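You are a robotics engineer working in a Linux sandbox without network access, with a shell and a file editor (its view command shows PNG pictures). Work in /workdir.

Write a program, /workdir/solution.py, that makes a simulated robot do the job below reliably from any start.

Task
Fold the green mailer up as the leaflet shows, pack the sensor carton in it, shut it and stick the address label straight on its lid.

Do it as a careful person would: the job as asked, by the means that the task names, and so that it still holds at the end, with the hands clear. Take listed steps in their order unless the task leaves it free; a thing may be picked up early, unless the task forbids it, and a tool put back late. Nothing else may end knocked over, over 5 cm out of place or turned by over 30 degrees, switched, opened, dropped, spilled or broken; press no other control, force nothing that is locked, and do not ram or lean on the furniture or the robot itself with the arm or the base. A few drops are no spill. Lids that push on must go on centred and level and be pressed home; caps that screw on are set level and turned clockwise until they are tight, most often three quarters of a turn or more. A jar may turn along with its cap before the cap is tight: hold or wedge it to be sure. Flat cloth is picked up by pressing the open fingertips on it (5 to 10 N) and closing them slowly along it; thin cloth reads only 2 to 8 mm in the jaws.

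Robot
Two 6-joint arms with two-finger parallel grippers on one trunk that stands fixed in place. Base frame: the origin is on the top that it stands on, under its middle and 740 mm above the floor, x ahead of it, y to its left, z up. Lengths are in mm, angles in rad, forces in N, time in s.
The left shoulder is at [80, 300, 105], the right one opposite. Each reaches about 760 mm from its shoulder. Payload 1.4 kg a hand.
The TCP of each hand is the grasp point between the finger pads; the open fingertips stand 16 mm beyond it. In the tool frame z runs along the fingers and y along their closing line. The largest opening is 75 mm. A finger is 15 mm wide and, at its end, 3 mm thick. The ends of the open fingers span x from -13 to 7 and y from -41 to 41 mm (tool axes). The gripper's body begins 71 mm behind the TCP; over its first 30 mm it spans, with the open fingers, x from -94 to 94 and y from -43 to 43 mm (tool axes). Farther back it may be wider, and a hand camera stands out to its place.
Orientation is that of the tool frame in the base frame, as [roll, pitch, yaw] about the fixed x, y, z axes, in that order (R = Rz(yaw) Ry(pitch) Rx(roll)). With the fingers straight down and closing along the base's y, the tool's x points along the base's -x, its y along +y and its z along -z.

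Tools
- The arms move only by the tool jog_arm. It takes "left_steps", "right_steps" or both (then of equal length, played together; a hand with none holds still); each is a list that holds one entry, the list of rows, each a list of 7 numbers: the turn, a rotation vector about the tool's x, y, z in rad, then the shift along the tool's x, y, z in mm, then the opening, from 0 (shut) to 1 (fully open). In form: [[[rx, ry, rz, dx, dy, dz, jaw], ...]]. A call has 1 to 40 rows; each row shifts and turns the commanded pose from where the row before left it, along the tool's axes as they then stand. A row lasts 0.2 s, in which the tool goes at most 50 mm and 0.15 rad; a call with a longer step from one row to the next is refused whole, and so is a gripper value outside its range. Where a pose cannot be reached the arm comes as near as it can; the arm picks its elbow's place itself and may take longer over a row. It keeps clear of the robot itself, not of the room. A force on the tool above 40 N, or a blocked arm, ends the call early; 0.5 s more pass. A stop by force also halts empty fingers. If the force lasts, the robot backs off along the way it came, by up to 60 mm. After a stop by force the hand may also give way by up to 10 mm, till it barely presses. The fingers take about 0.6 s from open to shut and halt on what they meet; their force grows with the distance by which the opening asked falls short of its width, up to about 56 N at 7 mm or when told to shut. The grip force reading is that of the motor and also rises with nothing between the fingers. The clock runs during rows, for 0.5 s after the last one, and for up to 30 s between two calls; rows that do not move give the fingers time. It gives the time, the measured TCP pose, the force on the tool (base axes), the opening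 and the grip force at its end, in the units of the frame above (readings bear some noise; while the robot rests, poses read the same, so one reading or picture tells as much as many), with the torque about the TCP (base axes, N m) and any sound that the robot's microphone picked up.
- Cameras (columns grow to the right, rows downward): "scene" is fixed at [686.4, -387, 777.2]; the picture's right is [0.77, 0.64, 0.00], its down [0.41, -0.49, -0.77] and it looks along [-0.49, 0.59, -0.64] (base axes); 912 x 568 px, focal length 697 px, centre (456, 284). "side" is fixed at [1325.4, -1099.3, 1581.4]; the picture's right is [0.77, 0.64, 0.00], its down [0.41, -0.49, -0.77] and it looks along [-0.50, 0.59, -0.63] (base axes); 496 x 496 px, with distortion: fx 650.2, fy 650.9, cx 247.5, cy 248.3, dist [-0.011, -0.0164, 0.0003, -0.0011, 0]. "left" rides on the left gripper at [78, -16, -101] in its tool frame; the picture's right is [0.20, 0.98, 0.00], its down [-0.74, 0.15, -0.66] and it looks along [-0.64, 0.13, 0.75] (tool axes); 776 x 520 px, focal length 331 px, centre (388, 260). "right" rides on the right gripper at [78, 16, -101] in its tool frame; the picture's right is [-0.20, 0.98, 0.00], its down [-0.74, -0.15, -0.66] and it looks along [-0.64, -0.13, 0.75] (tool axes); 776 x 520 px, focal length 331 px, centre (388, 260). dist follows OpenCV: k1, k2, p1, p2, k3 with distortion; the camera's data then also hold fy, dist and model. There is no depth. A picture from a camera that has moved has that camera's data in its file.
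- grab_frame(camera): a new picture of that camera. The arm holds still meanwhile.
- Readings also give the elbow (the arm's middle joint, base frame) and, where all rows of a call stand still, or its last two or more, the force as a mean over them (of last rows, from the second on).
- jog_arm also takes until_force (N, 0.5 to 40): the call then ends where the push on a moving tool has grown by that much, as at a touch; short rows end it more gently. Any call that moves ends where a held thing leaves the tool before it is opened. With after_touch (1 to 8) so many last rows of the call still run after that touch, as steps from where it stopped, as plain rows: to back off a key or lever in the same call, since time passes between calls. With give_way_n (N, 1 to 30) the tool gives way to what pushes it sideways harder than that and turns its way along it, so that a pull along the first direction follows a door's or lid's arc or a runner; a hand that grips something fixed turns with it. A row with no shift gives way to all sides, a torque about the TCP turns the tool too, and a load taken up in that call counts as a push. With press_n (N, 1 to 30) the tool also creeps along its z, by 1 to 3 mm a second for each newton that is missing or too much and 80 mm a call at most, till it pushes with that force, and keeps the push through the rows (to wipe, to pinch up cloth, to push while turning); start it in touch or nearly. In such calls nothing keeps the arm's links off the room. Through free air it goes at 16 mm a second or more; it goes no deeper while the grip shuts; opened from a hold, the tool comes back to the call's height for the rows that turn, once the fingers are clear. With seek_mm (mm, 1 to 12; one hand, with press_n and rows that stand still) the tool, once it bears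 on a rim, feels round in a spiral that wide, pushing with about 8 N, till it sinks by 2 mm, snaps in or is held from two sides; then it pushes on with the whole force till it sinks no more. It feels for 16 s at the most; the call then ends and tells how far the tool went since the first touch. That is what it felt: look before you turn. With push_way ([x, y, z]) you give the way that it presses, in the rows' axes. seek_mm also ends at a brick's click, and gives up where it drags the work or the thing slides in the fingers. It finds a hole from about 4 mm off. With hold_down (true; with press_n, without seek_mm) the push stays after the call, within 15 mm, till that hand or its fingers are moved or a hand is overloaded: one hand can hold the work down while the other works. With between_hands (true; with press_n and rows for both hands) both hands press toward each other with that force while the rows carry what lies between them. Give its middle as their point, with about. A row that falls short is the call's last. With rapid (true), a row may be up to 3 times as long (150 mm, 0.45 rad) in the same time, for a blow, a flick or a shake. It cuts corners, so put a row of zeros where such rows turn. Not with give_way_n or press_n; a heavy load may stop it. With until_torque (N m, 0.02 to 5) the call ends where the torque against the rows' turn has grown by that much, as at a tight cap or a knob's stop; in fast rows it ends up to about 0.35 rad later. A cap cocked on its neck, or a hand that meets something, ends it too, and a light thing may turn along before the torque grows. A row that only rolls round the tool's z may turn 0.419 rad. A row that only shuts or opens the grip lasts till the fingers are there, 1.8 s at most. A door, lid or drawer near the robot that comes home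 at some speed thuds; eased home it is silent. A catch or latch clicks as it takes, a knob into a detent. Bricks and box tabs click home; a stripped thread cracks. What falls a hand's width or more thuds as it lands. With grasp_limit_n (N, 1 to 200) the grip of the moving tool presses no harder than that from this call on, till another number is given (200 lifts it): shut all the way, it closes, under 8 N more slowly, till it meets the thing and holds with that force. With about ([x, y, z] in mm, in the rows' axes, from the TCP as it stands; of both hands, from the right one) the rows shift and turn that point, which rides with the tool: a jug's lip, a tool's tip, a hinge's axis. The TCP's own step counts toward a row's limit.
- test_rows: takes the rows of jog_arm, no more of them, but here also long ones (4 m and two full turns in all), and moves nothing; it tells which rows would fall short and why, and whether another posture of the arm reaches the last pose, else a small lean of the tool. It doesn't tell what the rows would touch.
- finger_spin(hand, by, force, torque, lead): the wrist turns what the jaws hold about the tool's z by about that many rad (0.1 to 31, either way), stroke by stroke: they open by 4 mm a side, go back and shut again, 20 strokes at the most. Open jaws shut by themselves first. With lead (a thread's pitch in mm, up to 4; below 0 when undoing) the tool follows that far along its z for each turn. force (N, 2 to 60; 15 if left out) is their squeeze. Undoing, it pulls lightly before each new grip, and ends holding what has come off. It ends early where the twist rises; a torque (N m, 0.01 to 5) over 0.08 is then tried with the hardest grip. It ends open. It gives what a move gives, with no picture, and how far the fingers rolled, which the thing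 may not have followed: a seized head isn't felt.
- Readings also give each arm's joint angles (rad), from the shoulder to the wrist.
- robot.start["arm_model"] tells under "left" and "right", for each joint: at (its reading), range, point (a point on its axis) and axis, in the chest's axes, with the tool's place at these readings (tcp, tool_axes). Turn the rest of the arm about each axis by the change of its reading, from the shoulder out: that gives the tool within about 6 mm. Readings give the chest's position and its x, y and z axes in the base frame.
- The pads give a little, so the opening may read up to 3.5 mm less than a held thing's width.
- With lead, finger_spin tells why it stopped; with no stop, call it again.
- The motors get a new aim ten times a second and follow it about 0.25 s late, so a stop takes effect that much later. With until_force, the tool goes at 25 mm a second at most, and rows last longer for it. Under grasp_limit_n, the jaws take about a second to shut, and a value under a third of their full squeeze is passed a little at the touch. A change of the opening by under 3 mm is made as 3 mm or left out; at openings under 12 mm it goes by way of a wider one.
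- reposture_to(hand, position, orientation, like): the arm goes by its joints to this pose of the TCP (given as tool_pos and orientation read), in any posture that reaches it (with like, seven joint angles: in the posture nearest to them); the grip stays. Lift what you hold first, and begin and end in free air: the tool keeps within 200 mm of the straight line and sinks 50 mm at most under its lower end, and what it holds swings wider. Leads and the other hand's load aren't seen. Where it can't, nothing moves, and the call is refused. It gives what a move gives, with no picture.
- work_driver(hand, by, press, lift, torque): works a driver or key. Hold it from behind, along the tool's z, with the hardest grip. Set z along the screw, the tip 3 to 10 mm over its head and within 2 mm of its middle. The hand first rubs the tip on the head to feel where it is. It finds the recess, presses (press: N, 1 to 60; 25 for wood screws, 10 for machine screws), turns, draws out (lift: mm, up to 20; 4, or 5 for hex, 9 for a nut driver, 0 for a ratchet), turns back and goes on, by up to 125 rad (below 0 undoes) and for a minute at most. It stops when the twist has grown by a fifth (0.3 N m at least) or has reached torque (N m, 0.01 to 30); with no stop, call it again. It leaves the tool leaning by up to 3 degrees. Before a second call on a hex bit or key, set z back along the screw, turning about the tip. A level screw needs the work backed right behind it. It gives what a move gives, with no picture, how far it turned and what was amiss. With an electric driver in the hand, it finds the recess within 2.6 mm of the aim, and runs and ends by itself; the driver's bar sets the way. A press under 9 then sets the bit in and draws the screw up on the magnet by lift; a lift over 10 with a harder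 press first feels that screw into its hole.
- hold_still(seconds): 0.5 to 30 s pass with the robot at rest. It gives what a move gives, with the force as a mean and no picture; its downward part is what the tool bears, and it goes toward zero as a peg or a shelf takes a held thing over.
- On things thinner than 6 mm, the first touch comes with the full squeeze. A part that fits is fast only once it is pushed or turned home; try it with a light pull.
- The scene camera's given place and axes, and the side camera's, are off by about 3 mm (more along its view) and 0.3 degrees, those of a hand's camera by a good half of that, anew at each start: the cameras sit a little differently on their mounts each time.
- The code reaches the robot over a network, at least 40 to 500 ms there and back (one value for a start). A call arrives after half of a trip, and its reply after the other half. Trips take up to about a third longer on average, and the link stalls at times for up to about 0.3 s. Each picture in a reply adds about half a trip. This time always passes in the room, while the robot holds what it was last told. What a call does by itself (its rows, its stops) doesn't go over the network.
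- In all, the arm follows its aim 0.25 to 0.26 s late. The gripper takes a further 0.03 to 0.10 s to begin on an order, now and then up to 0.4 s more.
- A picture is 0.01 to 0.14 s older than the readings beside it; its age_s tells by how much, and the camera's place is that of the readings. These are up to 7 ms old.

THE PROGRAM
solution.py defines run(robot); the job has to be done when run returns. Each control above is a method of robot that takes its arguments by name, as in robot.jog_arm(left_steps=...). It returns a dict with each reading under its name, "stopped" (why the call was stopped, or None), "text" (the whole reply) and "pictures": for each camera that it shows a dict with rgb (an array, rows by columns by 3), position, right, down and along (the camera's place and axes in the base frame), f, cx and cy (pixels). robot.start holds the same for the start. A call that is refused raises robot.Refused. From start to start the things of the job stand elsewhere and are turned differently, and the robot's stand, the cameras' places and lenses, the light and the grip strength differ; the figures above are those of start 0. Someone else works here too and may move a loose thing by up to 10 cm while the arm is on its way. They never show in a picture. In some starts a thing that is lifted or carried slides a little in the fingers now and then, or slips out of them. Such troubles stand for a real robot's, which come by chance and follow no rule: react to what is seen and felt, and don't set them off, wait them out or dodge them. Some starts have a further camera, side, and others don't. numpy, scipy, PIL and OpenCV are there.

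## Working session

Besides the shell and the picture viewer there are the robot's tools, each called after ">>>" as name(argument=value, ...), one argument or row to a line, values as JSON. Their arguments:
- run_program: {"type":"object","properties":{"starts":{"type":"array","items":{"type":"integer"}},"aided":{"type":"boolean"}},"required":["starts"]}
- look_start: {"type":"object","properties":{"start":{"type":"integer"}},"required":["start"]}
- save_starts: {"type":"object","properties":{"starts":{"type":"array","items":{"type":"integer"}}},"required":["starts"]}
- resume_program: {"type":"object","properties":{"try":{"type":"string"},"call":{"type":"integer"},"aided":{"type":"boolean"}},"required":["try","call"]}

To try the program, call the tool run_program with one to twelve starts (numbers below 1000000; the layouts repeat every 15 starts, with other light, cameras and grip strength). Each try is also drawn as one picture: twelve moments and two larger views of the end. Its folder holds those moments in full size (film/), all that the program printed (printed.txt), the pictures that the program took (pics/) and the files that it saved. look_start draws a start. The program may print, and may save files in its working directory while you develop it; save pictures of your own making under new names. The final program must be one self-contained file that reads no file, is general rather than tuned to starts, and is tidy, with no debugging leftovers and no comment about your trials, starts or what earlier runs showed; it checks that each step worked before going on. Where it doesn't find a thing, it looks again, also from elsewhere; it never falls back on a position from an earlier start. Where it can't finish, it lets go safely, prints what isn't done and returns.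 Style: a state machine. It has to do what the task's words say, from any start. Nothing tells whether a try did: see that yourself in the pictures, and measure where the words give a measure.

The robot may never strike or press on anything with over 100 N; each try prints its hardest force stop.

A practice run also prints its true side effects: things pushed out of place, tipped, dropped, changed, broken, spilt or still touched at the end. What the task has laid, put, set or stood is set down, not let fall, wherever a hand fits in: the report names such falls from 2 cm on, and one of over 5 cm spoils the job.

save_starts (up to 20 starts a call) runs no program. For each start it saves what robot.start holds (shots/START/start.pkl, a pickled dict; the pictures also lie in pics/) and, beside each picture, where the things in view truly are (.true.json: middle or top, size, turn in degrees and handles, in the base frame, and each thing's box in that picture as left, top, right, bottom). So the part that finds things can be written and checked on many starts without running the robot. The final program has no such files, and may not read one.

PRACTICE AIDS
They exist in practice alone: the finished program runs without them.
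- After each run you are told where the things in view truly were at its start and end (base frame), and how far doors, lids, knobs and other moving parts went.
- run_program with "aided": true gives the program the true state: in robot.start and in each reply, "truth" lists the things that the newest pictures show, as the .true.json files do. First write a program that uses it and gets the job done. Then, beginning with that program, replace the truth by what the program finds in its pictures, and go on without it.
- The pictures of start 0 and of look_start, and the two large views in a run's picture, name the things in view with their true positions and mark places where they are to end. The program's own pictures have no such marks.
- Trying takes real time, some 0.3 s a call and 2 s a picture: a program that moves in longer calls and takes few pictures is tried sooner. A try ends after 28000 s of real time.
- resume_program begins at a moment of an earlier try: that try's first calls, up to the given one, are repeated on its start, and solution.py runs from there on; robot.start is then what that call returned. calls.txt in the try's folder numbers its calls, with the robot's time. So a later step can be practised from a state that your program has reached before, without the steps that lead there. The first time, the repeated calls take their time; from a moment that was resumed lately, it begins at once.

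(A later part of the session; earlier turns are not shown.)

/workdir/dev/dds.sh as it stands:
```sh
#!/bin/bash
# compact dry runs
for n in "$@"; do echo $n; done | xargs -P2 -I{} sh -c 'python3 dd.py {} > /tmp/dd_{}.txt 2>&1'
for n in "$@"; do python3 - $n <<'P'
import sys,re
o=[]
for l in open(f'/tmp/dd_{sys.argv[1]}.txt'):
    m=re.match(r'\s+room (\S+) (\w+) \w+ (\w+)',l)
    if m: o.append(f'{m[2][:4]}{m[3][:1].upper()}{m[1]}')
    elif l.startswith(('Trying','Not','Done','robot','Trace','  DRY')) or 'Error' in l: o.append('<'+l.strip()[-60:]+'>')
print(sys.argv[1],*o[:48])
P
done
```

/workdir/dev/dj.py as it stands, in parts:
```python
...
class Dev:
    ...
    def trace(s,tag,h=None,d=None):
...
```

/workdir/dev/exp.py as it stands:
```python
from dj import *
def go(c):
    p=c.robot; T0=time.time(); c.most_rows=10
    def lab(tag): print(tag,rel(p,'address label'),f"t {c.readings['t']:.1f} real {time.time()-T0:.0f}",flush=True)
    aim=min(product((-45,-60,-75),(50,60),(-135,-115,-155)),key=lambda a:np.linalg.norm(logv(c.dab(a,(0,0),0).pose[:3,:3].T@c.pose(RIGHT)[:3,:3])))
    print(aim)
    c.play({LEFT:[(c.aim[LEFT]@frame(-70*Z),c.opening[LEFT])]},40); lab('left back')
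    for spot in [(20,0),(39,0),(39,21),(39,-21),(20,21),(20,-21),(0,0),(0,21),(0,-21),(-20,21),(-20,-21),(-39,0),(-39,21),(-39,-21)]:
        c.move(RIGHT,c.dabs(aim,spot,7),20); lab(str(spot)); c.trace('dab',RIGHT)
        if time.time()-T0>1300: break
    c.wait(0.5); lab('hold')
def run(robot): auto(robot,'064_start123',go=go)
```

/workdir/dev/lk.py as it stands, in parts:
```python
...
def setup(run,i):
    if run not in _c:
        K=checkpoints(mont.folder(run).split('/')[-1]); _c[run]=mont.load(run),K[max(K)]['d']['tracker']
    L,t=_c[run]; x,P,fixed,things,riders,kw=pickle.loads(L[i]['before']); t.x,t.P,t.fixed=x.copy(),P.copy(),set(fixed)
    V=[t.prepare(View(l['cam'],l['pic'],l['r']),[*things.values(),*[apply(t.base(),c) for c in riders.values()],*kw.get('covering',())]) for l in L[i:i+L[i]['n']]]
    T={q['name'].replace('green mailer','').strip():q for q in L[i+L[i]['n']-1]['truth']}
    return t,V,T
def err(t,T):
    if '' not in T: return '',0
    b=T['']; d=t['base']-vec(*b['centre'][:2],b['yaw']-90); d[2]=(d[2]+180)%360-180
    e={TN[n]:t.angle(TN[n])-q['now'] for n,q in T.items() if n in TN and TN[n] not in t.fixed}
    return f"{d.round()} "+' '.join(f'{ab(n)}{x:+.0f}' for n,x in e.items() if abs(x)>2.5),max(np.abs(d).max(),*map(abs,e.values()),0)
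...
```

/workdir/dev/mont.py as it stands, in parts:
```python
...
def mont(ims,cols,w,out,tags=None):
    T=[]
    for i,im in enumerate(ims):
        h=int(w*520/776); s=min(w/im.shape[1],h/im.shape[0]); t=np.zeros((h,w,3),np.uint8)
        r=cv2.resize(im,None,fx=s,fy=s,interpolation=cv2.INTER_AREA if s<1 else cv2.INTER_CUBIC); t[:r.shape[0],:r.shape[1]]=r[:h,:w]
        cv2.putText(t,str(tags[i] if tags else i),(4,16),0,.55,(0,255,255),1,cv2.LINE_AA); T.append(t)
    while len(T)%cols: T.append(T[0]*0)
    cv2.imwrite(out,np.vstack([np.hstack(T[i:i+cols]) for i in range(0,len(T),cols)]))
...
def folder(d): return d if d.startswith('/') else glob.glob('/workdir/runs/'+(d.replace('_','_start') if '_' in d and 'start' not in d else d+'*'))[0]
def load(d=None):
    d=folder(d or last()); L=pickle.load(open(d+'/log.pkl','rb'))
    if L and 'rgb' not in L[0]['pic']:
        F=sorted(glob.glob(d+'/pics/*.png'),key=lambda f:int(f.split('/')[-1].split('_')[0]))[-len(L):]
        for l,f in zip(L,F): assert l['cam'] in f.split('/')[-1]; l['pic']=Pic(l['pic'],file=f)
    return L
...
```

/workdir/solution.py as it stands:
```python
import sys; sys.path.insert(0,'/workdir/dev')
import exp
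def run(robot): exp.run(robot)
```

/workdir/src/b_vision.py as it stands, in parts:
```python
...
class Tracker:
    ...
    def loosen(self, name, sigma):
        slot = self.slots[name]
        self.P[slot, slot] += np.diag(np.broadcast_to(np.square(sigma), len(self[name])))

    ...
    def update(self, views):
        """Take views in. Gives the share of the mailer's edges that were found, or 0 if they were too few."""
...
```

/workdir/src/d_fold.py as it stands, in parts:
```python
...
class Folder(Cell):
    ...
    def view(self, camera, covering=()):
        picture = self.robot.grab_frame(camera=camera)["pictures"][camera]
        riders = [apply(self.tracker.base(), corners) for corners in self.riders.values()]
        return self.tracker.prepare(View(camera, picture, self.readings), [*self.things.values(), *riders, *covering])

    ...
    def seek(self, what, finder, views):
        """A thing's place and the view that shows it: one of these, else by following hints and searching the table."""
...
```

```bash
cd /workdir/dev; export OMP_NUM_THREADS=1; cat > t90.py <<'E'
from lk import *
import re
rng=np.random.default_rng(int(sys.argv[1]))
for run in sys.argv[2:]:
    L=open(mont.folder(run)+'/trace.txt').read().split('\n'); out=[]
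    for a,b in zip(L,L[1:]):
        m=re.match(r'\s+look (\d+)',a); w=re.match(r'  (slide|lift the front|drag the|take the mailer|hold the base|tip the|pack the|fold the front)',b)
        if m and w and rng.random()<(1 if w[1] in('slide','lift the front') else .4):
            t,V,T=setup(run,int(m[1])); d=rng.uniform(50,100); a_=rng.uniform(0,360)
            t['base'][:]+=vec(d*cos(a_),d*sin(a_),rng.uniform(-12,12)); s=t.update(V); e=err(t,T)[1]; n=len(t.matched); k=1
            if not s:
                t.loosen('base',[12,12,6]); s=t.update(V); e=err(t,T)[1]; k=2
            out.append(f'{w[1][:4]}:{d:.0f}:{s:.1f}/{e:.0f}'+'*'*(k-1)+(f'n{n}' if k>1 else ''))
    print(run,*out,flush=True)
E
(python3 t90.py 1 064_120 064_121 064_122 064_124 064_125 & python3 t90.py 2 064_126 064_127 064_128 064_131 064_134; wait) 2>&1 | tail -20
```

```text
064_126 slid:65:0.9/2 lift:86:1.0/2 lift:83:1.0/2 tip :59:0.9/2 take:96:0.8/2 pack:55:1.0/1
064_120 slid:98:0.9/4 lift:71:1.0/3 fold:88:1.0/3 take:73:0.9/3 take:63:0.8/13 pack:58:0.9/3
064_127 slid:92:1.0/9 lift:80:1.0/9 take:76:0.8/12 tip :85:1.0/11 tip :99:0.9/10 pack:59:0.9/10
064_121 slid:81:0.9/1 lift:52:0.9/8 lift:82:1.0/2 drag:92:1.0/3 hold:91:1.0/2 take:90:0.9/4 tip :50:0.8/3 pack:61:1.0/3
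064_128 slid:51:1.0/1 lift:74:1.0/1 lift:88:1.0/1 hold:84:1.0/1 take:96:0.9/1 take:50:0.9/1 take:99:0.8/2 tip :69:0.8/3 take:57:0.8/2 tip :81:0.9/3 pack:60:0.9/1
064_131 slid:59:1.0/2 lift:93:1.0/3 lift:81:1.0/3 lift:69:1.0/2 take:94:0.8/4 take:77:0.8/3 tip :95:0.9/3 take:73:0.9/3
064_122 slid:58:0.9/8 lift:79:1.0/5 lift:91:1.0/5 drag:88:0.9/5 fold:91:1.0/6 hold:85:1.0/6 take:63:0.9/4 take:86:0.9/3 take:77:0.8/6 pack:63:0.9/10
064_124 slid:85:1.0/6 lift:83:1.0/7 lift:86:1.0/6 lift:55:1.0/7 drag:66:1.0/7 tip :74:0.9/7
064_134 slid:62:1.0/1 lift:54:0.7/9 lift:85:1.0/2 drag:70:0.9/2 take:63:0.9/2 tip :76:0.9/3 pack:60:0.9/3
064_125 lift:88:1.0/3 lift:70:1.0/2 drag:87:1.0/4 fold:92:1.0/3 take:70:0.8/6 tip :82:0.9/3 pack:75:0.9/2
```

```bash
cd /workdir/dev; export OMP_NUM_THREADS=1; cp ../solution.py stub.py; echo "from dj import *
def run(robot): auto(robot)" > exp.py; ./dds.sh 5 | cut -c1-400; python3 build.py; mkdir -p ../bak/05; cp ../src/*.py ../solution.py ../bak/05/; python3 - <<'E'
import sys,pickle,runpy
m=runpy.run_path('/workdir/solution.py')
for n in (0,2,7,11):
    st=pickle.load(open(f'/workdir/shots/{n}/start.pkl','rb'))
    class R:
        Refused=KeyError; start=st
        def grab_frame(s,camera): return st
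    j=m['Job'](R()); print(n,j.seek('the mailer',m['find_blank'],[j.view('scene')])[0])
E
```

```text
5 liftF7 dragM14 foldF3 holdB4 raisB16 takeM6 foldB11 takeM11 foldE6 foldE4 takeM9 foldE6 foldE3 tipM17 takeM11 rollA5 tipM15 takeM5 rollA6 packC1 creaW1 foldT6 takeL13 pinL10 <Done.> <robot s 645.8000000000001 cpu 24>
undefined set() lines 2520 False
0 [265. 240.  36.]
2 [210. 310. -21.]
7 [265. 300.  -9.]
11 [220. 305.  21.]
```

>>> run_program(
  starts=[200,201,202,203,204,205,206,207,208,209,210,211],
  aided=false,
)

```text
start 200: the program ran to its end; ended at 1225 s after 570 calls; force stops 4, the hardest at 40 N; side effects: none; picture: runs/067_start200/film.png
truly, at the start (base frame, mm): green mailer middle [305.0, 215.0, 2.0], turned 90.0 degrees; sensor carton middle [142.0, -128.0, 16.0], turned 90.0 degrees; green mailer inside top [301.0, 215.0, 3.0], turned 90.0 degrees; address label middle [141.0, 542.0, 75.0], turned 90.0 degrees; green mailer right front ear middle [389.0, 325.0, 2.0], turned to -0.0 degrees (shut 90.0, open 0.0); green mailer front wall middle [390.0, 215.0, 2.0], turned to -0.0 degrees (shut 90.0, open 0.0); green mailer right outer wall middle [305.0, 333.0, 2.0], turned to -0.0 degrees (shut 90.0, open 0.0); green mailer right wall top middle [305.0, 365.0, 2.0], turned to 0.0 degrees (shut 90.0, open 0.0); green mailer right inner wall middle [305.0, 397.0, 2.0], turned to 0.0 degrees (shut 90.0, open 0.0); green mailer right back ear middle [221.0, 325.0, 2.0], turned to 0.0 degrees (shut 90.0, open 0.0); green mailer left front ear middle [389.0, 105.0, 2.0], turned to -0.0 degrees (shut 90.0, open 0.0); green mailer back wall middle [219.0, 215.0, 2.0], turned to -0.0 degrees (shut 90.0, open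 0.0); green mailer left outer wall middle [305.0, 98.0, 2.0], turned to -0.0 degrees (shut 90.0, open 0.0); green mailer left wall top middle [305.0, 65.0, 2.0], turned to 0.0 degrees (shut 90.0, open 0.0); green mailer left back ear middle [221.0, 105.0, 2.0], turned to 0.0 degrees (shut 90.0, open 0.0); green mailer right lid wing middle [134.0, 313.0, 2.0], turned to 0.0 degrees (shut 90.0, open 0.0)
truly, at the end (base frame, mm): green mailer middle [335.0, -34.0, 2.0], turned -91.0 degrees; sensor carton middle [339.0, -35.0, 19.0], turned 88.0 degrees; green mailer inside top [339.0, -34.0, 3.0], turned -91.0 degrees; address label middle [327.0, -53.0, 59.0], turned -90.0 degrees; label feeder middle [105.0, 542.0, 38.0], turned 90.0 degrees
truly, parts that move: green mailer right front ear turns from 90 (shut) to 0 (open) degrees: -0 at the start, -6.6 to 159.6 on the way, 89.5 at the end; green mailer front wall turns from 90 (shut) to 0 (open) degrees: -0 at the start, -0 to 139.3 on the way, 89.3 at the end; green mailer right outer wall turns from 90 (shut) to 0 (open) degrees: -0 at the start, -0 to 90.4 on the way, 89.5 at the end; green mailer right wall top turns from 90 (shut) to 0 (open) degrees: 0 at the start, -0.2 to 98.5 on the way, 93.8 at the end; green mailer right inner wall turns from 90 (shut) to 0 (open) degrees: 0 at the start, -0.1 to 105.9 on the way, 85.5 at the end; green mailer right back ear turns from 90 (shut) to 0 (open) degrees: 0 at the start, -28.3 to 147.6 on the way, 89.5 at the end; green mailer left front ear turns from 90 (shut) to 0 (open) degrees: -0 at the start, -6.6 to 161.9 on the way, 89.5 at the end; green mailer back wall turns from 90 (shut) to 0 (open) degrees: -0 at the start, -0.3 to 148.4 on the way, 91.1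 at the end
Done.

start 201: the program ran to its end; ended at 1027 s after 473 calls; force stops 0; side effects: none; picture: runs/067_start201/film.png
truly, at the start (base frame, mm): green mailer middle [209.0, 215.0, 2.0], turned 98.0 degrees; sensor carton middle [138.0, -123.0, 16.0], turned 91.0 degrees; green mailer inside top [205.0, 214.0, 3.0], turned 98.0 degrees; address label middle [119.0, 547.0, 75.0], turned 91.0 degrees; green mailer front wall middle [294.0, 227.0, 2.0], turned to 0.0 degrees (shut 90.0, open 0.0); green mailer right front ear middle [277.0, 335.0, 2.0], turned to -0.0 degrees (shut 90.0, open 0.0); green mailer left front ear middle [308.0, 118.0, 2.0], turned to -0.0 degrees (shut 90.0, open 0.0); green mailer right outer wall middle [193.0, 331.0, 2.0], turned to -0.0 degrees (shut 90.0, open 0.0); green mailer right wall top middle [188.0, 363.0, 2.0], turned to 0.0 degrees (shut 90.0, open 0.0); green mailer right inner wall middle [183.0, 395.0, 2.0], turned to 0.0 degrees (shut 90.0, open 0.0); green mailer left outer wall middle [226.0, 98.0, 2.0], turned to -0.0 degrees (shut 90.0, open 0.0); green mailer left wall top middle [230.0, 66.0, 2.0], turned to 0.0 degrees (shut 90.0, open 0.0); green mailer right back ear middle [110.0, 311.0, 2.0], turned to 0.0 degrees (shut 90.0, open 0.0); green mailer back wall middle [124.0, 203.0, 2.0], turned to -0.0 degrees (shut 90.0, open 0.0); green mailer left inner wall middle [235.0, 35.0, 2.0], turned to 0.0 degrees (shut 90.0, open 0.0); green mailer left back ear middle [141.0, 94.0, 2.0], turned to 0.0 degrees (shut 90.0, open 0.0)
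truly, at the end (base frame, mm): green mailer middle [338.0, -30.0, 2.0], turned -91.0 degrees; sensor carton middle [344.0, -28.0, 19.0], turned 89.0 degrees; address label middle [335.0, -51.0, 59.0], turned -90.0 degrees; label feeder middle [83.0, 546.0, 38.0], turned 91.0 degrees
truly, parts that move: green mailer front wall turns from 90 (shut) to 0 (open) degrees: 0 at the start, 0 to 139.7 on the way, 89.3 at the end; green mailer right front ear turns from 90 (shut) to 0 (open) degrees: -0 at the start, -6.9 to 163.8 on the way, 89.5 at the end; green mailer left front ear turns from 90 (shut) to 0 (open) degrees: -0 at the start, -6.9 to 159.2 on the way, 89.5 at the end; green mailer right outer wall turns from 90 (shut) to 0 (open) degrees: -0 at the start, -0.1 to 90.4 on the way, 89.5 at the end; green mailer right wall top turns from 90 (shut) to 0 (open) degrees: 0 at the start, -0.2 to 98.4 on the way, 93.6 at the end; green mailer right inner wall turns from 90 (shut) to 0 (open) degrees: 0 at the start, -0.1 to 111.4 on the way, 85.7 at the end; green mailer left outer wall turns from 90 (shut) to 0 (open) degrees: -0 at the start, -0.1 to 90.2 on the way, 89.5 at the end; green mailer left wall top turns from 90 (shut) to 0 (open) degrees: 0 at the start, -0.1 to 98 on the way, 93.8 at the end
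Done.

start 202: the program ran to its end; ended at 1073 s after 488 calls; force stops 0; side effects: none; picture: runs/067_start202/film.png
truly, at the start (base frame, mm): green mailer middle [259.0, 301.0, 2.0], turned 81.0 degrees; sensor carton middle [145.0, -125.0, 16.0], turned 91.0 degrees; green mailer inside top [255.0, 301.0, 3.0], turned 81.0 degrees; address label middle [127.0, 544.0, 75.0], turned 91.0 degrees; green mailer front wall middle [343.0, 287.0, 2.0], turned to 0.0 degrees (shut 90.0, open 0.0); green mailer right front ear middle [359.0, 396.0, 2.0], turned to -0.0 degrees (shut 90.0, open 0.0); green mailer left front ear middle [325.0, 179.0, 2.0], turned to -0.0 degrees (shut 90.0, open 0.0); green mailer right outer wall middle [277.0, 417.0, 2.0], turned to -0.0 degrees (shut 90.0, open 0.0); green mailer right wall top middle [282.0, 449.0, 2.0], turned to 0.0 degrees (shut 90.0, open 0.0); green mailer left outer wall middle [240.0, 184.0, 2.0], turned to -0.0 degrees (shut 90.0, open 0.0); green mailer right inner wall middle [287.0, 480.0, 2.0], turned to 0.0 degrees (shut 90.0, open 0.0); green mailer left wall top middle [235.0, 152.0, 2.0], turned to 0.0 degrees (shut 90.0, open 0.0); green mailer back wall middle [174.0, 314.0, 2.0], turned to -0.0 degrees (shut 90.0, open 0.0); green mailer right back ear middle [193.0, 422.0, 2.0], turned to 0.0 degrees (shut 90.0, open 0.0); green mailer left inner wall middle [230.0, 121.0, 2.0], turned to 0.0 degrees (shut 90.0, open 0.0); green mailer left back ear middle [158.0, 205.0, 2.0], turned to 0.0 degrees (shut 90.0, open 0.0)
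truly, at the end (base frame, mm): green mailer middle [331.0, -37.0, 2.0], turned -92.0 degrees; sensor carton middle [336.0, -33.0, 19.0], turned 88.0 degrees; green mailer inside top [335.0, -37.0, 3.0], turned -92.0 degrees; address label middle [328.0, -58.0, 59.0], turned -90.0 degrees; label feeder middle [92.0, 544.0, 38.0], turned 91.0 degrees; green mailer right front ear middle [297.0, -121.0, 30.0], turned to 89.5 degrees (shut 90.0, open 0.0); green mailer right wall top middle [329.0, -122.0, 59.0], turned to 93.7 degrees (shut 90.0, open 0.0)
truly, parts that move: green mailer front wall turns from 90 (shut) to 0 (open) degrees: 0 at the start, 0 to 139.2 on the way, 89.2 at the end; green mailer right front ear turns from 90 (shut) to 0 (open) degrees: -0 at the start, -6.5 to 163.9 on the way, 89.5 at the end; green mailer left front ear turns from 90 (shut) to 0 (open) degrees: -0 at the start, -6.5 to 163.8 on the way, 89.5 at the end; green mailer right outer wall turns from 90 (shut) to 0 (open) degrees: -0 at the start, -0 to 90.3 on the way, 89.5 at the end; green mailer right wall top turns from 90 (shut) to 0 (open) degrees: 0 at the start, 0 to 98 on the way, 93.7 at the end; green mailer left outer wall turns from 90 (shut) to 0 (open) degrees: -0 at the start, -0 to 90.4 on the way, 89.5 at the end; green mailer right inner wall turns from 90 (shut) to 0 (open) degrees: 0 at the start, 0 to 104.8 on the way, 85.6 at the end; green mailer left wall top turns from 90 (shut) to 0 (open) degrees: 0 at the start, 0 to 98.3 on the way, 94.8 at the end
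Done.

start 203: the program ran to its end; ended at 302 s after 114 calls; force stops 0; side effects: none; picture: runs/067_start203/film.png
truly, at the start (base frame, mm): green mailer middle [192.0, 220.0, 2.0], turned 81.0 degrees; sensor carton middle [122.0, -114.0, 16.0], turned 89.0 degrees; green mailer inside top [188.0, 221.0, 3.0], turned 81.0 degrees; address label middle [130.0, 556.0, 75.0], turned 89.0 degrees; green mailer right front ear middle [292.0, 316.0, 2.0], turned to -0.0 degrees (shut 90.0, open 0.0); green mailer front wall middle [276.0, 207.0, 2.0], turned to 0.0 degrees (shut 90.0, open 0.0); green mailer right outer wall middle [210.0, 337.0, 2.0], turned to -0.0 degrees (shut 90.0, open 0.0); green mailer right wall top middle [214.0, 369.0, 2.0], turned to 0.0 degrees (shut 90.0, open 0.0); green mailer right inner wall middle [219.0, 400.0, 2.0], turned to 0.0 degrees (shut 90.0, open 0.0); green mailer left front ear middle [258.0, 99.0, 2.0], turned to -0.0 degrees (shut 90.0, open 0.0); green mailer right back ear middle [125.0, 342.0, 2.0], turned to 0.0 degrees (shut 90.0, open 0.0); green mailer left outer wall middle [174.0, 104.0, 2.0], turned to -0.0 degrees (shut 90.0, open 0.0); green mailer back wall middle [107.0, 233.0, 2.0], turned to -0.0 degrees (shut 90.0, open 0.0); green mailer left wall top middle [169.0, 72.0, 2.0], turned to 0.0 degrees (shut 90.0, open 0.0); green mailer left inner wall middle [164.0, 41.0, 2.0], turned to 0.0 degrees (shut 90.0, open 0.0); green mailer left back ear middle [92.0, 125.0, 2.0], turned to 0.0 degrees (shut 90.0, open 0.0)
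truly, at the end (base frame, mm): green mailer middle [301.0, 234.0, 2.0], turned 81.0 degrees; sensor carton middle [122.0, -114.0, 16.0], turned 89.0 degrees; green mailer inside top [297.0, 235.0, 3.0], turned 81.0 degrees; address label middle [130.0, 556.0, 75.0], turned 89.0 degrees; label feeder middle [94.0, 556.0, 38.0], turned 89.0 degrees; green mailer right lid wing middle [148.0, 357.0, 2.0], turned to 0.0 degrees (shut 90.0, open 0.0); green mailer right back ear middle [235.0, 355.0, 2.0], turned to 0.2 degrees (shut 90.0, open 0.0); green mailer right inner wall middle [329.0, 413.0, 2.0], turned to -0.0 degrees (shut 90.0, open 0.0); green mailer right wall top middle [324.0, 382.0, 2.0], turned to -0.0 degrees (shut 90.0, open 0.0); green mailer right outer wall middle [319.0, 350.0, 2.0], turned to 0.0 degrees (shut 90.0, open 0.0); green mailer lid middle [134.0, 260.0, 2.0], turned to 0.0 degrees (shut 90.0, open 0.0); green mailer right front ear middle [383.0, 332.0, 28.0], turned to 0.0 degrees (shut 90.0, open 0.0); green mailer tuck flap middle [54.0, 272.0, 2.0], turned to 0.0 degrees (shut 90.0, open 0.0); green mailer back wall middle [216.0, 247.0, 2.0], turned to -0.0 degrees (shut 90.0, open 0.0); green mailer front wall middle [367.0, 224.0, 28.0], turned to 69.9 degrees (shut 90.0, open 0.0); green mailer left lid wing middle [118.0, 163.0, 2.0], turned to 0.3 degrees (shut 90.0, open 0.0)
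truly, parts that move: green mailer right front ear turns from 90 (shut) to 0 (open) degrees: -0 at the start, -0 to -0 on the way, 0 at the end; green mailer front wall turns from 90 (shut) to 0 (open) degrees: 0 at the start, 0 to 124.3 on the way, 69.9 at the end; green mailer right outer wall turns from 90 (shut) to 0 (open) degrees: -0 at the start, -0 to 0.2 on the way, 0 at the end; green mailer right wall top turns from 90 (shut) to 0 (open) degrees: 0 at the start, 0 to 0 on the way, -0 at the end; green mailer right inner wall turns from 90 (shut) to 0 (open) degrees: 0 at the start, 0 to 0 on the way, -0 at the end; green mailer left front ear turns from 90 (shut) to 0 (open) degrees: -0 at the start, -0 to -0 on the way, 0 at the end; green mailer right back ear turns from 90 (shut) to 0 (open) degrees: 0 at the start, 0 to 0.2 on the way, 0.2 at the end; green mailer left outer wall turns from 90 (shut) to 0 (open) degrees: -0 at the start, -0 to 0.9 on the way, 0.3 at the end
Trying again to turn the mailer's front toward the robot: the right arm can't reach a pose.
Trying again to turn the mailer's front toward the robot: the right arm can't reach a pose.
Trying again to turn the mailer's front toward the robot: the right arm can't reach a pose.
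Trying again to turn the mailer's front toward the robot: the right arm can't reach a pose.
Not done: could not turn the mailer's front toward the robot, nor do what comes after that.

start 204: the program ran to its end; ended at 1177 s after 538 calls; force stops 0; side effects: none; picture: runs/067_start204/film.png
truly, at the start (base frame, mm): green mailer middle [227.0, 192.0, 2.0], turned 120.0 degrees; sensor carton middle [126.0, -121.0, 16.0], turned 89.0 degrees; green mailer inside top [224.0, 190.0, 3.0], turned 120.0 degrees; address label middle [138.0, 549.0, 75.0], turned 89.0 degrees; green mailer front wall middle [301.0, 235.0, 2.0], turned to 0.0 degrees (shut 90.0, open 0.0); green mailer right front ear middle [245.0, 329.0, 2.0], turned to -0.0 degrees (shut 90.0, open 0.0); green mailer left front ear middle [355.0, 140.0, 2.0], turned to -0.0 degrees (shut 90.0, open 0.0); green mailer right outer wall middle [168.0, 294.0, 2.0], turned to -0.0 degrees (shut 90.0, open 0.0); green mailer left outer wall middle [286.0, 91.0, 2.0], turned to -0.0 degrees (shut 90.0, open 0.0); green mailer right wall top middle [152.0, 322.0, 2.0], turned to 0.0 degrees (shut 90.0, open 0.0); green mailer left wall top middle [303.0, 63.0, 2.0], turned to 0.0 degrees (shut 90.0, open 0.0); green mailer right inner wall middle [136.0, 349.0, 2.0], turned to 0.0 degrees (shut 90.0, open 0.0); green mailer left inner wall middle [319.0, 35.0, 2.0], turned to 0.0 degrees (shut 90.0, open 0.0); green mailer back wall middle [153.0, 149.0, 2.0], turned to -0.0 degrees (shut 90.0, open 0.0); green mailer right back ear middle [99.0, 245.0, 2.0], turned to 0.0 degrees (shut 90.0, open 0.0); green mailer left back ear middle [210.0, 55.0, 2.0], turned to 0.0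 degrees (shut 90.0, open 0.0)
truly, at the end (base frame, mm): green mailer middle [338.0, -35.0, 2.0], turned -91.0 degrees; sensor carton middle [340.0, -35.0, 19.0], turned 89.0 degrees; green mailer inside top [342.0, -36.0, 3.0], turned -91.0 degrees; address label middle [332.0, -56.0, 59.0], turned -92.0 degrees; label feeder middle [102.0, 550.0, 38.0], turned 89.0 degrees
truly, parts that move: green mailer front wall turns from 90 (shut) to 0 (open) degrees: 0 at the start, 0 to 139.7 on the way, 89.2 at the end; green mailer right front ear turns from 90 (shut) to 0 (open) degrees: -0 at the start, -6.8 to 158.8 on the way, 89.5 at the end; green mailer left front ear turns from 90 (shut) to 0 (open) degrees: -0 at the start, -6.8 to 159.3 on the way, 89.5 at the end; green mailer right outer wall turns from 90 (shut) to 0 (open) degrees: -0 at the start, -0.1 to 90.4 on the way, 89.6 at the end; green mailer left outer wall turns from 90 (shut) to 0 (open) degrees: -0 at the start, -0 to 90 on the way, 89.5 at the end; green mailer right wall top turns from 90 (shut) to 0 (open) degrees: 0 at the start, -0.3 to 98.4 on the way, 83.3 at the end; green mailer left wall top turns from 90 (shut) to 0 (open) degrees: 0 at the start, 0 to 97.9 on the way, 94.7 at the end; green mailer right inner wall turns from 90 (shut) to 0 (open) degrees: 0 at the start, -0.2 to 111.5 on the way, 96 at the end
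Trying again to turn the mailer's front toward the robot: the right arm did not get through.
Trying again to pack the carton: the carton is not where it was.
Done.

start 205: the program ran to its end; ended at 1031 s after 463 calls; force stops 0; side effects: none; picture: runs/067_start205/film.png
truly, at the start (base frame, mm): green mailer middle [287.0, 187.0, 2.0], turned 66.0 degrees; sensor carton middle [126.0, -119.0, 16.0], turned 89.0 degrees; green mailer inside top [283.0, 189.0, 3.0], turned 66.0 degrees; address label middle [140.0, 551.0, 75.0], turned 89.0 degrees; green mailer right front ear middle [408.0, 254.0, 2.0], turned to -0.0 degrees (shut 90.0, open 0.0); green mailer right wall top middle [347.0, 325.0, 2.0], turned to 0.0 degrees (shut 90.0, open 0.0); green mailer right outer wall middle [334.0, 295.0, 2.0], turned to -0.0 degrees (shut 90.0, open 0.0); green mailer right inner wall middle [359.0, 354.0, 2.0], turned to 0.0 degrees (shut 90.0, open 0.0); green mailer front wall middle [365.0, 153.0, 2.0], turned to 0.0 degrees (shut 90.0, open 0.0); green mailer right back ear middle [253.0, 322.0, 2.0], turned to 0.0 degrees (shut 90.0, open 0.0); green mailer back wall middle [208.0, 222.0, 2.0], turned to -0.0 degrees (shut 90.0, open 0.0); green mailer right lid wing middle [170.0, 346.0, 2.0], turned to 0.0 degrees (shut 90.0, open 0.0); green mailer left front ear middle [320.0, 53.0, 2.0], turned to -0.0 degrees (shut 90.0, open 0.0); green mailer left outer wall middle [240.0, 80.0, 2.0], turned to -0.0 degrees (shut 90.0, open 0.0); green mailer lid middle [131.0, 255.0, 2.0], turned to -0.0 degrees (shut 90.0, open 0.0); green mailer left back ear middle [166.0, 121.0, 2.0], turned to 0.0 degrees (shut 90.0, open 0.0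)
truly, at the end (base frame, mm): green mailer middle [337.0, -38.0, 2.0], turned -92.0 degrees; sensor carton middle [337.0, -38.0, 19.0], turned 88.0 degrees; green mailer inside top [341.0, -38.0, 3.0], turned -92.0 degrees; address label middle [329.0, -59.0, 59.0], turned -90.0 degrees; label feeder middle [104.0, 552.0, 38.0], turned 89.0 degrees; mailer leaflet middle [-164.0, 231.0, 133.0], turned 91.0 degrees
truly, parts that move: green mailer right front ear turns from 90 (shut) to 0 (open) degrees: -0 at the start, -7.8 to 161.9 on the way, 89.5 at the end; green mailer right wall top turns from 90 (shut) to 0 (open) degrees: 0 at the start, 0 to 98.5 on the way, 93.7 at the end; green mailer right outer wall turns from 90 (shut) to 0 (open) degrees: -0 at the start, -0 to 90.4 on the way, 89.5 at the end; green mailer right inner wall turns from 90 (shut) to 0 (open) degrees: 0 at the start, 0 to 111.1 on the way, 85.6 at the end; green mailer front wall turns from 90 (shut) to 0 (open) degrees: 0 at the start, 0 to 140.2 on the way, 89.2 at the end; green mailer right back ear turns from 90 (shut) to 0 (open) degrees: 0 at the start, -28.5 to 151 on the way, 89.5 at the end; green mailer back wall turns from 90 (shut) to 0 (open) degrees: -0 at the start, -0.2 to 148.5 on the way, 91.2 at the end; green mailer right lid wing turns from 90 (shut) to 0 (open) degrees: 0 at the start, -31.8 to 142.4 on the way, 88.9 at the end
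Done.

start 206: the program ran to its end; ended at 1086 s after 508 calls; force stops 1, the hardest at 40 N; side effects: none; picture: runs/067_start206/film.png
truly, at the start (base frame, mm): green mailer middle [216.0, 303.0, 2.0], turned 111.0 degrees; sensor carton middle [114.0, -47.0, 16.0], turned 79.0 degrees; green mailer inside top [212.0, 301.0, 3.0], turned 111.0 degrees; address label middle [84.0, 590.0, 75.0], turned 89.0 degrees; green mailer left front ear middle [333.0, 230.0, 2.0], turned to -0.0 degrees (shut 90.0, open 0.0); green mailer front wall middle [295.0, 333.0, 2.0], turned to 0.0 degrees (shut 90.0, open 0.0); green mailer left outer wall middle [257.0, 193.0, 2.0], turned to -0.0 degrees (shut 90.0, open 0.0); green mailer left wall top middle [269.0, 163.0, 2.0], turned to 0.0 degrees (shut 90.0, open 0.0); green mailer right front ear middle [255.0, 435.0, 2.0], turned to -0.0 degrees (shut 90.0, open 0.0); green mailer left inner wall middle [280.0, 133.0, 2.0], turned to 0.0 degrees (shut 90.0, open 0.0); green mailer right outer wall middle [174.0, 413.0, 2.0], turned to -0.0 degrees (shut 90.0, open 0.0); green mailer left back ear middle [176.0, 170.0, 2.0], turned to 0.0 degrees (shut 90.0, open 0.0); green mailer back wall middle [136.0, 272.0, 2.0], turned to -0.0 degrees (shut 90.0, open 0.0); green mailer right wall top middle [162.0, 443.0, 2.0], turned to 0.0 degrees (shut 90.0, open 0.0); green mailer right inner wall middle [151.0, 473.0, 2.0], turned to 0.0 degrees (shut 90.0, open 0.0); green mailer right back ear middle [98.0, 375.0, 2.0], turned to 0.0 degrees (shut 90.0, open 0.0)
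truly, at the end (base frame, mm): green mailer middle [299.0, -32.0, 2.0], turned -91.0 degrees; sensor carton middle [304.0, -32.0, 19.0], turned 89.0 degrees; address label middle [294.0, -53.0, 59.0], turned -91.0 degrees; label feeder middle [48.0, 591.0, 38.0], turned 89.0 degrees; green mailer right wall top middle [298.0, -117.0, 59.0], turned to 93.8 degrees (shut 90.0, open 0.0); green mailer right front ear middle [266.0, -117.0, 30.0], turned to 89.5 degrees (shut 90.0, open 0.0); green mailer right outer wall middle [298.0, -121.0, 31.0], turned to 89.5 degrees (shut 90.0, open 0.0)
truly, parts that move: green mailer left front ear turns from 90 (shut) to 0 (open) degrees: -0 at the start, -28.5 to 163.4 on the way, 89.5 at the end; green mailer front wall turns from 90 (shut) to 0 (open) degrees: 0 at the start, 0 to 139.3 on the way, 89.1 at the end; green mailer left outer wall turns from 90 (shut) to 0 (open) degrees: -0 at the start, -0 to 90.4 on the way, 89.5 at the end; green mailer left wall top turns from 90 (shut) to 0 (open) degrees: 0 at the start, -0.1 to 98.2 on the way, 94.8 at the end; green mailer right front ear turns from 90 (shut) to 0 (open) degrees: -0 at the start, -6.6 to 164 on the way, 89.5 at the end; green mailer left inner wall turns from 90 (shut) to 0 (open) degrees: 0 at the start, 0 to 110.6 on the way, 84.5 at the end; green mailer right outer wall turns from 90 (shut) to 0 (open) degrees: -0 at the start, -0 to 90.2 on the way, 89.5 at the end; green mailer left back ear turns from 90 (shut) to 0 (open) degrees: 0 at the start, -12.5 to 153.9 on the way, 89.5 at the end
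Done.

start 207: the program ran to its end; ended at 1070 s after 461 calls; force stops 1, the hardest at 40 N; side effects: none; picture: runs/067_start207/film.png
truly, at the start (base frame, mm): green mailer middle [282.0, 221.0, 2.0], turned 106.0 degrees; sensor carton middle [138.0, -110.0, 16.0], turned 90.0 degrees; green mailer inside top [278.0, 220.0, 3.0], turned 106.0 degrees; address label middle [129.0, 560.0, 75.0], turned 90.0 degrees; green mailer front wall middle [364.0, 244.0, 2.0], turned to 0.0 degrees (shut 90.0, open 0.0); green mailer right front ear middle [332.0, 349.0, 2.0], turned to -0.0 degrees (shut 90.0, open 0.0); green mailer right outer wall middle [249.0, 334.0, 2.0], turned to -0.0 degrees (shut 90.0, open 0.0); green mailer left front ear middle [393.0, 138.0, 2.0], turned to -0.0 degrees (shut 90.0, open 0.0); green mailer right wall top middle [241.0, 365.0, 2.0], turned to 0.0 degrees (shut 90.0, open 0.0); green mailer right inner wall middle [232.0, 395.0, 2.0], turned to 0.0 degrees (shut 90.0, open 0.0); green mailer left outer wall middle [314.0, 108.0, 2.0], turned to -0.0 degrees (shut 90.0, open 0.0); green mailer back wall middle [199.0, 197.0, 2.0], turned to -0.0 degrees (shut 90.0, open 0.0); green mailer right back ear middle [171.0, 303.0, 2.0], turned to 0.0 degrees (shut 90.0, open 0.0); green mailer left wall top middle [323.0, 77.0, 2.0], turned to 0.0 degrees (shut 90.0, open 0.0); green mailer left inner wall middle [332.0, 46.0, 2.0], turned to 0.0 degrees (shut 90.0, open 0.0); green mailer left back ear middle [231.0, 92.0, 2.0], turned to 0.0 degrees (shut 90.0, open 0.0)
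truly, at the end (base frame, mm): green mailer middle [343.0, -32.0, 2.0], turned -94.0 degrees; sensor carton middle [344.0, -33.0, 19.0], turned 86.0 degrees; green mailer inside top [347.0, -33.0, 3.0], turned -94.0 degrees; address label middle [335.0, -54.0, 59.0], turned -92.0 degrees; label feeder middle [93.0, 559.0, 38.0], turned 90.0 degrees
truly, parts that move: green mailer front wall turns from 90 (shut) to 0 (open) degrees: 0 at the start, 0 to 139.2 on the way, 89.3 at the end; green mailer right front ear turns from 90 (shut) to 0 (open) degrees: -0 at the start, -6.4 to 163.1 on the way, 89.5 at the end; green mailer right outer wall turns from 90 (shut) to 0 (open) degrees: -0 at the start, -0 to 90.4 on the way, 89.5 at the end; green mailer left front ear turns from 90 (shut) to 0 (open) degrees: -0 at the start, -6.4 to 160 on the way, 89.5 at the end; green mailer right wall top turns from 90 (shut) to 0 (open) degrees: 0 at the start, 0 to 98.4 on the way, 93.8 at the end; green mailer right inner wall turns from 90 (shut) to 0 (open) degrees: 0 at the start, 0 to 111.6 on the way, 85.5 at the end; green mailer left outer wall turns from 90 (shut) to 0 (open) degrees: -0 at the start, -0 to 90 on the way, 89.5 at the end; green mailer back wall turns from 90 (shut) to 0 (open) degrees: -0 at the start, -1.2 to 148.4 on the way, 91.1 at the end
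Done.

start 208: the program ran to its end; ended at 1102 s after 513 calls; force stops 0; side effects: post box left front ear is still touched; post box left side is still touched; post box left roll is still touched; post box left inner is still touched; picture: runs/067_start208/film.png
truly, at the start (base frame, mm): green mailer middle [262.0, 288.0, 2.0], turned 68.0 degrees; sensor carton middle [134.0, -110.0, 16.0], turned 90.0 degrees; green mailer inside top [258.0, 289.0, 3.0], turned 68.0 degrees; address label middle [129.0, 560.0, 75.0], turned 90.0 degrees; green mailer right front ear middle [382.0, 357.0, 2.0], turned to -0.0 degrees (shut 90.0, open 0.0); green mailer front wall middle [341.0, 255.0, 2.0], turned to 0.0 degrees (shut 90.0, open 0.0); green mailer right outer wall middle [307.0, 396.0, 2.0], turned to -0.0 degrees (shut 90.0, open 0.0); green mailer right wall top middle [319.0, 426.0, 2.0], turned to 0.0 degrees (shut 90.0, open 0.0); green mailer right inner wall middle [331.0, 456.0, 2.0], turned to 0.0 degrees (shut 90.0, open 0.0); green mailer left front ear middle [298.0, 154.0, 2.0], turned to -0.0 degrees (shut 90.0, open 0.0); green mailer right back ear middle [226.0, 421.0, 2.0], turned to 0.0 degrees (shut 90.0, open 0.0); green mailer left outer wall middle [217.0, 179.0, 2.0], turned to -0.0 degrees (shut 90.0, open 0.0); green mailer back wall middle [183.0, 321.0, 2.0], turned to -0.0 degrees (shut 90.0, open 0.0); green mailer left wall top middle [205.0, 149.0, 2.0], turned to 0.0 degrees (shut 90.0, open 0.0); green mailer left back ear middle [142.0, 218.0, 2.0], turned to 0.0 degrees (shut 90.0, open 0.0); green mailer left inner wall middle [193.0, 120.0, 2.0], turned to 0.0 degrees (shut 90.0, open 0.0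)
truly, at the end (base frame, mm): green mailer middle [236.0, 576.0, 91.0], turned -6.0 degrees; sensor carton middle [134.0, -110.0, 16.0], turned 90.0 degrees; green mailer inside top [238.0, 579.0, 93.0], turned -6.0 degrees; address label middle [129.0, 560.0, 75.0], turned 90.0 degrees; green mailer left front ear middle [181.0, 533.0, 155.0], turned to 98.7 degrees (shut 90.0, open 0.0); green mailer left inner wall middle [186.0, 559.0, 200.0], turned to 142.5 degrees (shut 90.0, open 0.0); green mailer left outer wall middle [169.0, 574.0, 180.0], turned to 41.9 degrees (shut 90.0, open 0.0); green mailer left wall top middle [163.0, 566.0, 210.0], turned to -22.7 degrees (shut 90.0, open 0.0); green mailer left back ear middle [210.0, 597.0, 179.0], turned to 97.3 degrees (shut 90.0, open 0.0); green mailer front wall middle [226.0, 509.0, 88.0], turned to 78.5 degrees (shut 90.0, open 0.0); green mailer left lid wing middle [261.0, 588.0, 255.0], turned to 1.3 degrees (shut 90.0, open 0.0); green mailer back wall middle [277.0, 613.0, 129.0], turned to 81.3 degrees (shut 90.0, open 0.0); label feeder middle [93.0, 560.0, 38.0], turned 90.0 degrees; green mailer lid middle [330.0, 581.0, 186.0], turned to -0.6 degrees (shut 90.0, open 0.0); green mailer right front ear middle [304.0, 520.0, 34.0], turned to 72.6 degrees (shut 90.0, open 0.0); green mailer right back ear middle [332.0, 584.0, 60.0], turned to 80.6 degrees (shut 90.0, open 0.0)
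truly, parts that move: green mailer right front ear turns from 90 (shut) to 0 (open) degrees: -0 at the start, -7.1 to 166.5 on the way, 72.6 at the end; green mailer front wall turns from 90 (shut) to 0 (open) degrees: 0 at the start, 0 to 139.9 on the way, 78.5 at the end; green mailer right outer wall turns from 90 (shut) to 0 (open) degrees: -0 at the start, -0 to 20.6 on the way, 20.6 at the end; green mailer right wall top turns from 90 (shut) to 0 (open) degrees: 0 at the start, -0.2 to 3 on the way, 1.1 at the end; green mailer right inner wall turns from 90 (shut) to 0 (open) degrees: 0 at the start, -0.1 to 1 on the way, 1 at the end; green mailer left front ear turns from 90 (shut) to 0 (open) degrees: -0 at the start, -7.1 to 164.2 on the way, 98.7 at the end; green mailer right back ear turns from 90 (shut) to 0 (open) degrees: 0 at the start, -13.8 to 149.7 on the way, 80.6 at the end; green mailer left outer wall turns from 90 (shut) to 0 (open) degrees: -0 at the start, -0 to 91.3 on the way, 41.9 at the end
Trying again to roll the side walls over and click them home: the tabs of a side did not go home.
Trying again to roll the side walls over and click them home: the tabs of a side did not go home.
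Trying again to roll the side walls over and click them home: the tabs of a side did not go home.
Trying again to roll the side walls over and click them home: lost sight of the mailer.
Not done: could not roll the side walls over and click them home, nor do what comes after that.

start 209: the program ran to its end; ended at 1002 s after 483 calls; force stops 0; side effects: none; picture: runs/067_start209/film.png
truly, at the start (base frame, mm): green mailer middle [241.0, 208.0, 2.0], turned 58.0 degrees; sensor carton middle [125.0, -127.0, 16.0], turned 89.0 degrees; green mailer inside top [237.0, 210.0, 3.0], turned 58.0 degrees; address label middle [131.0, 543.0, 75.0], turned 89.0 degrees; green mailer right front ear middle [370.0, 257.0, 2.0], turned to -0.0 degrees (shut 90.0, open 0.0); green mailer right wall top middle [320.0, 335.0, 2.0], turned to 0.0 degrees (shut 90.0, open 0.0); green mailer right inner wall middle [337.0, 362.0, 2.0], turned to 0.0 degrees (shut 90.0, open 0.0); green mailer right outer wall middle [303.0, 308.0, 2.0], turned to -0.0 degrees (shut 90.0, open 0.0); green mailer front wall middle [313.0, 163.0, 2.0], turned to 0.0 degrees (shut 90.0, open 0.0); green mailer right back ear middle [227.0, 346.0, 2.0], turned to 0.0 degrees (shut 90.0, open 0.0); green mailer back wall middle [168.0, 253.0, 2.0], turned to -0.0 degrees (shut 90.0, open 0.0); green mailer right lid wing middle [148.0, 382.0, 2.0], turned to 0.0 degrees (shut 90.0, open 0.0); green mailer left front ear middle [254.0, 70.0, 2.0], turned to -0.0 degrees (shut 90.0, open 0.0); green mailer left outer wall middle [178.0, 108.0, 2.0], turned to -0.0 degrees (shut 90.0, open 0.0); green mailer lid middle [97.0, 298.0, 2.0], turned to -0.0 degrees (shut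 90.0, open 0.0); green mailer left back ear middle [111.0, 159.0, 2.0], turned to 0.0 degrees (shut 90.0, open 0.0)
truly, at the end (base frame, mm): green mailer middle [338.0, -36.0, 2.0], turned -89.0 degrees; sensor carton middle [340.0, -32.0, 19.0], turned 91.0 degrees; green mailer inside top [342.0, -36.0, 3.0], turned -89.0 degrees; address label middle [332.0, -56.0, 59.0], turned -87.0 degrees; label feeder middle [95.0, 544.0, 38.0], turned 89.0 degrees
truly, parts that move: green mailer right front ear turns from 90 (shut) to 0 (open) degrees: -0 at the start, -8.2 to 161 on the way, 89.5 at the end; green mailer right wall top turns from 90 (shut) to 0 (open) degrees: 0 at the start, 0 to 98.3 on the way, 93.7 at the end; green mailer right inner wall turns from 90 (shut) to 0 (open) degrees: 0 at the start, 0 to 110.3 on the way, 85.5 at the end; green mailer right outer wall turns from 90 (shut) to 0 (open) degrees: -0 at the start, -0 to 90.4 on the way, 89.5 at the end; green mailer front wall turns from 90 (shut) to 0 (open) degrees: 0 at the start, 0 to 140.4 on the way, 89.2 at the end; green mailer right back ear turns from 90 (shut) to 0 (open) degrees: 0 at the start, -28.3 to 154.2 on the way, 89.5 at the end; green mailer back wall turns from 90 (shut) to 0 (open) degrees: -0 at the start, -0.2 to 148.4 on the way, 91.2 at the end; green mailer right lid wing turns from 90 (shut) to 0 (open) degrees: 0 at the start, -32.5 to 142.8 on the way, 88.9 at the end
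Done.

start 210: the program ran to its end; ended at 1090 s after 505 calls; force stops 0; side effects: post label is still touched; post box lid is still touched; post box flap is still touched; picture: runs/067_start210/film.png
truly, at the start (base frame, mm): green mailer middle [261.0, 243.0, 2.0], turned 127.0 degrees; sensor carton middle [125.0, -120.0, 16.0], turned 89.0 degrees; green mailer inside top [258.0, 241.0, 3.0], turned 127.0 degrees; address label middle [138.0, 550.0, 75.0], turned 89.0 degrees; green mailer front wall middle [330.0, 294.0, 2.0], turned to 0.0 degrees (shut 90.0, open 0.0); green mailer left front ear middle [395.0, 206.0, 2.0], turned to -0.0 degrees (shut 90.0, open 0.0); green mailer right front ear middle [263.0, 382.0, 2.0], turned to -0.0 degrees (shut 90.0, open 0.0); green mailer left outer wall middle [332.0, 149.0, 2.0], turned to -0.0 degrees (shut 90.0, open 0.0); green mailer left wall top middle [351.0, 123.0, 2.0], turned to 0.0 degrees (shut 90.0, open 0.0); green mailer left inner wall middle [370.0, 98.0, 2.0], turned to 0.0 degrees (shut 90.0, open 0.0); green mailer right outer wall middle [191.0, 338.0, 2.0], turned to -0.0 degrees (shut 90.0, open 0.0); green mailer back wall middle [193.0, 192.0, 2.0], turned to -0.0 degrees (shut 90.0, open 0.0); green mailer left back ear middle [260.0, 105.0, 2.0], turned to 0.0 degrees (shut 90.0, open 0.0); green mailer right wall top middle [172.0, 363.0, 2.0], turned to 0.0 degrees (shut 90.0, open 0.0); green mailer right inner wall middle [153.0, 389.0, 2.0], turned to 0.0 degrees (shut 90.0, open 0.0); green mailer right back ear middle [128.0, 281.0, 2.0], turned to 0.0 degrees (shut 90.0, open 0.0)
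truly, at the end (base frame, mm): green mailer middle [276.0, -666.0, 124.0], turned 114.0 degrees; sensor carton middle [240.0, -651.0, 126.0], turned -66.0 degrees; green mailer inside top [272.0, -667.0, 125.0], turned 114.0 degrees; address label middle [174.0, 540.0, 131.0], turned 64.0 degrees; green mailer right lid wing middle [178.0, -555.0, 165.0], turned to 47.9 degrees (shut 90.0, open 0.0); green mailer right wall top middle [235.0, -572.0, 122.0], turned to 94.0 degrees (shut 90.0, open 0.0); green mailer tuck flap middle [201.0, -597.0, 256.0], turned to 107.1 degrees (shut 90.0, open 0.0); green mailer right back ear middle [213.0, -600.0, 98.0], turned to 89.5 degrees (shut 90.0, open 0.0); green mailer lid middle [194.0, -631.0, 216.0], turned to -5.6 degrees (shut 90.0, open 0.0); green mailer right outer wall middle [241.0, -585.0, 96.0], turned to 89.6 degrees (shut 90.0, open 0.0); green mailer right inner wall middle [243.0, -590.0, 100.0], turned to 85.8 degrees (shut 90.0, open 0.0); green mailer right front ear middle [271.0, -575.0, 97.0], turned to 89.5 degrees (shut 90.0, open 0.0); label feeder middle [102.0, 551.0, 38.0], turned 89.0 degrees; green mailer back wall middle [218.0, -673.0, 148.0], turned to 89.7 degrees (shut 90.0, open 0.0); green mailer front wall middle [322.0, -628.0, 147.0], turned to 89.9 degrees (shut 90.0, open 0.0); green mailer left lid wing middle [237.0, -693.0, 272.0], turned to 42.7 degrees (shut 90.0, open 0.0)
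truly, parts that move: green mailer front wall turns from 90 (shut) to 0 (open) degrees: 0 at the start, 0 to 138.5 on the way, 89.9 at the end; green mailer left front ear turns from 90 (shut) to 0 (open) degrees: -0 at the start, -5.3 to 160 on the way, 89.5 at the end; green mailer right front ear turns from 90 (shut) to 0 (open) degrees: -0 at the start, -5.3 to 160.1 on the way, 89.5 at the end; green mailer left outer wall turns from 90 (shut) to 0 (open) degrees: -0 at the start, -1 to 90.4 on the way, 89.5 at the end; green mailer left wall top turns from 90 (shut) to 0 (open) degrees: 0 at the start, 0 to 98.7 on the way, 94.3 at the end; green mailer left inner wall turns from 90 (shut) to 0 (open) degrees: 0 at the start, 0 to 107.6 on the way, 84.4 at the end; green mailer right outer wall turns from 90 (shut) to 0 (open) degrees: -0 at the start, -0 to 90.3 on the way, 89.6 at the end; green mailer back wall turns from 90 (shut) to 0 (open) degrees: -0 at the start, -0.3 to 148.5 on the way, 89.7 at the end
Trying again to stick the label on the lid: lost sight of the mailer.
Trying again to stick the label on the lid: lost sight of the mailer.
Trying again to stick the label on the lid: found no room to pin the label.
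Trying again to stick the label on the lid: the left arm can't reach a pose.
Not done: could not stick the label on the lid, nor do what comes after that.

start 211: the program ran to its end; ended at 1100 s after 508 calls; force stops 0; side effects: none; picture: runs/067_start211/film.png
truly, at the start (base frame, mm): green mailer middle [199.0, 242.0, 2.0], turned 103.0 degrees; sensor carton middle [136.0, -116.0, 16.0], turned 91.0 degrees; green mailer inside top [195.0, 241.0, 3.0], turned 103.0 degrees; address label middle [124.0, 554.0, 75.0], turned 91.0 degrees; green mailer front wall middle [282.0, 262.0, 2.0], turned to 0.0 degrees (shut 90.0, open 0.0); green mailer right front ear middle [256.0, 368.0, 2.0], turned to -0.0 degrees (shut 90.0, open 0.0); green mailer left front ear middle [307.0, 154.0, 2.0], turned to -0.0 degrees (shut 90.0, open 0.0); green mailer right outer wall middle [172.0, 356.0, 2.0], turned to -0.0 degrees (shut 90.0, open 0.0); green mailer left outer wall middle [226.0, 127.0, 2.0], turned to -0.0 degrees (shut 90.0, open 0.0); green mailer right wall top middle [164.0, 388.0, 2.0], turned to 0.0 degrees (shut 90.0, open 0.0); green mailer left wall top middle [234.0, 96.0, 2.0], turned to 0.0 degrees (shut 90.0, open 0.0); green mailer right inner wall middle [157.0, 418.0, 2.0], turned to 0.0 degrees (shut 90.0, open 0.0); green mailer left inner wall middle [241.0, 65.0, 2.0], turned to 0.0 degrees (shut 90.0, open 0.0); green mailer back wall middle [116.0, 222.0, 2.0], turned to -0.0 degrees (shut 90.0, open 0.0); green mailer right back ear middle [92.0, 329.0, 2.0], turned to 0.0 degrees (shut 90.0, open 0.0); green mailer left back ear middle [143.0, 115.0, 2.0], turned to 0.0 degrees (shut 90.0, open 0.0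)
truly, at the end (base frame, mm): green mailer middle [334.0, -33.0, 2.0], turned -92.0 degrees; sensor carton middle [335.0, -31.0, 19.0], turned 89.0 degrees; green mailer inside top [338.0, -33.0, 3.0], turned -92.0 degrees; address label middle [332.0, -53.0, 59.0], turned -90.0 degrees; label feeder middle [88.0, 554.0, 38.0], turned 91.0 degrees
truly, parts that move: green mailer front wall turns from 90 (shut) to 0 (open) degrees: 0 at the start, 0 to 139.5 on the way, 89.2 at the end; green mailer right front ear turns from 90 (shut) to 0 (open) degrees: -0 at the start, -6.7 to 160.6 on the way, 89.5 at the end; green mailer left front ear turns from 90 (shut) to 0 (open) degrees: -0 at the start, -6.7 to 159.2 on the way, 89.5 at the end; green mailer right outer wall turns from 90 (shut) to 0 (open) degrees: -0 at the start, -0 to 90.3 on the way, 89.5 at the end; green mailer left outer wall turns from 90 (shut) to 0 (open) degrees: -0 at the start, -0 to 90.3 on the way, 89.5 at the end; green mailer right wall top turns from 90 (shut) to 0 (open) degrees: 0 at the start, -0.1 to 98.3 on the way, 93.8 at the end; green mailer left wall top turns from 90 (shut) to 0 (open) degrees: 0 at the start, -0.1 to 98.1 on the way, 92.7 at the end; green mailer right inner wall turns from 90 (shut) to 0 (open) degrees: 0 at the start, -0.1 to 106.1 on the way, 85.5 at the end
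Done.
```

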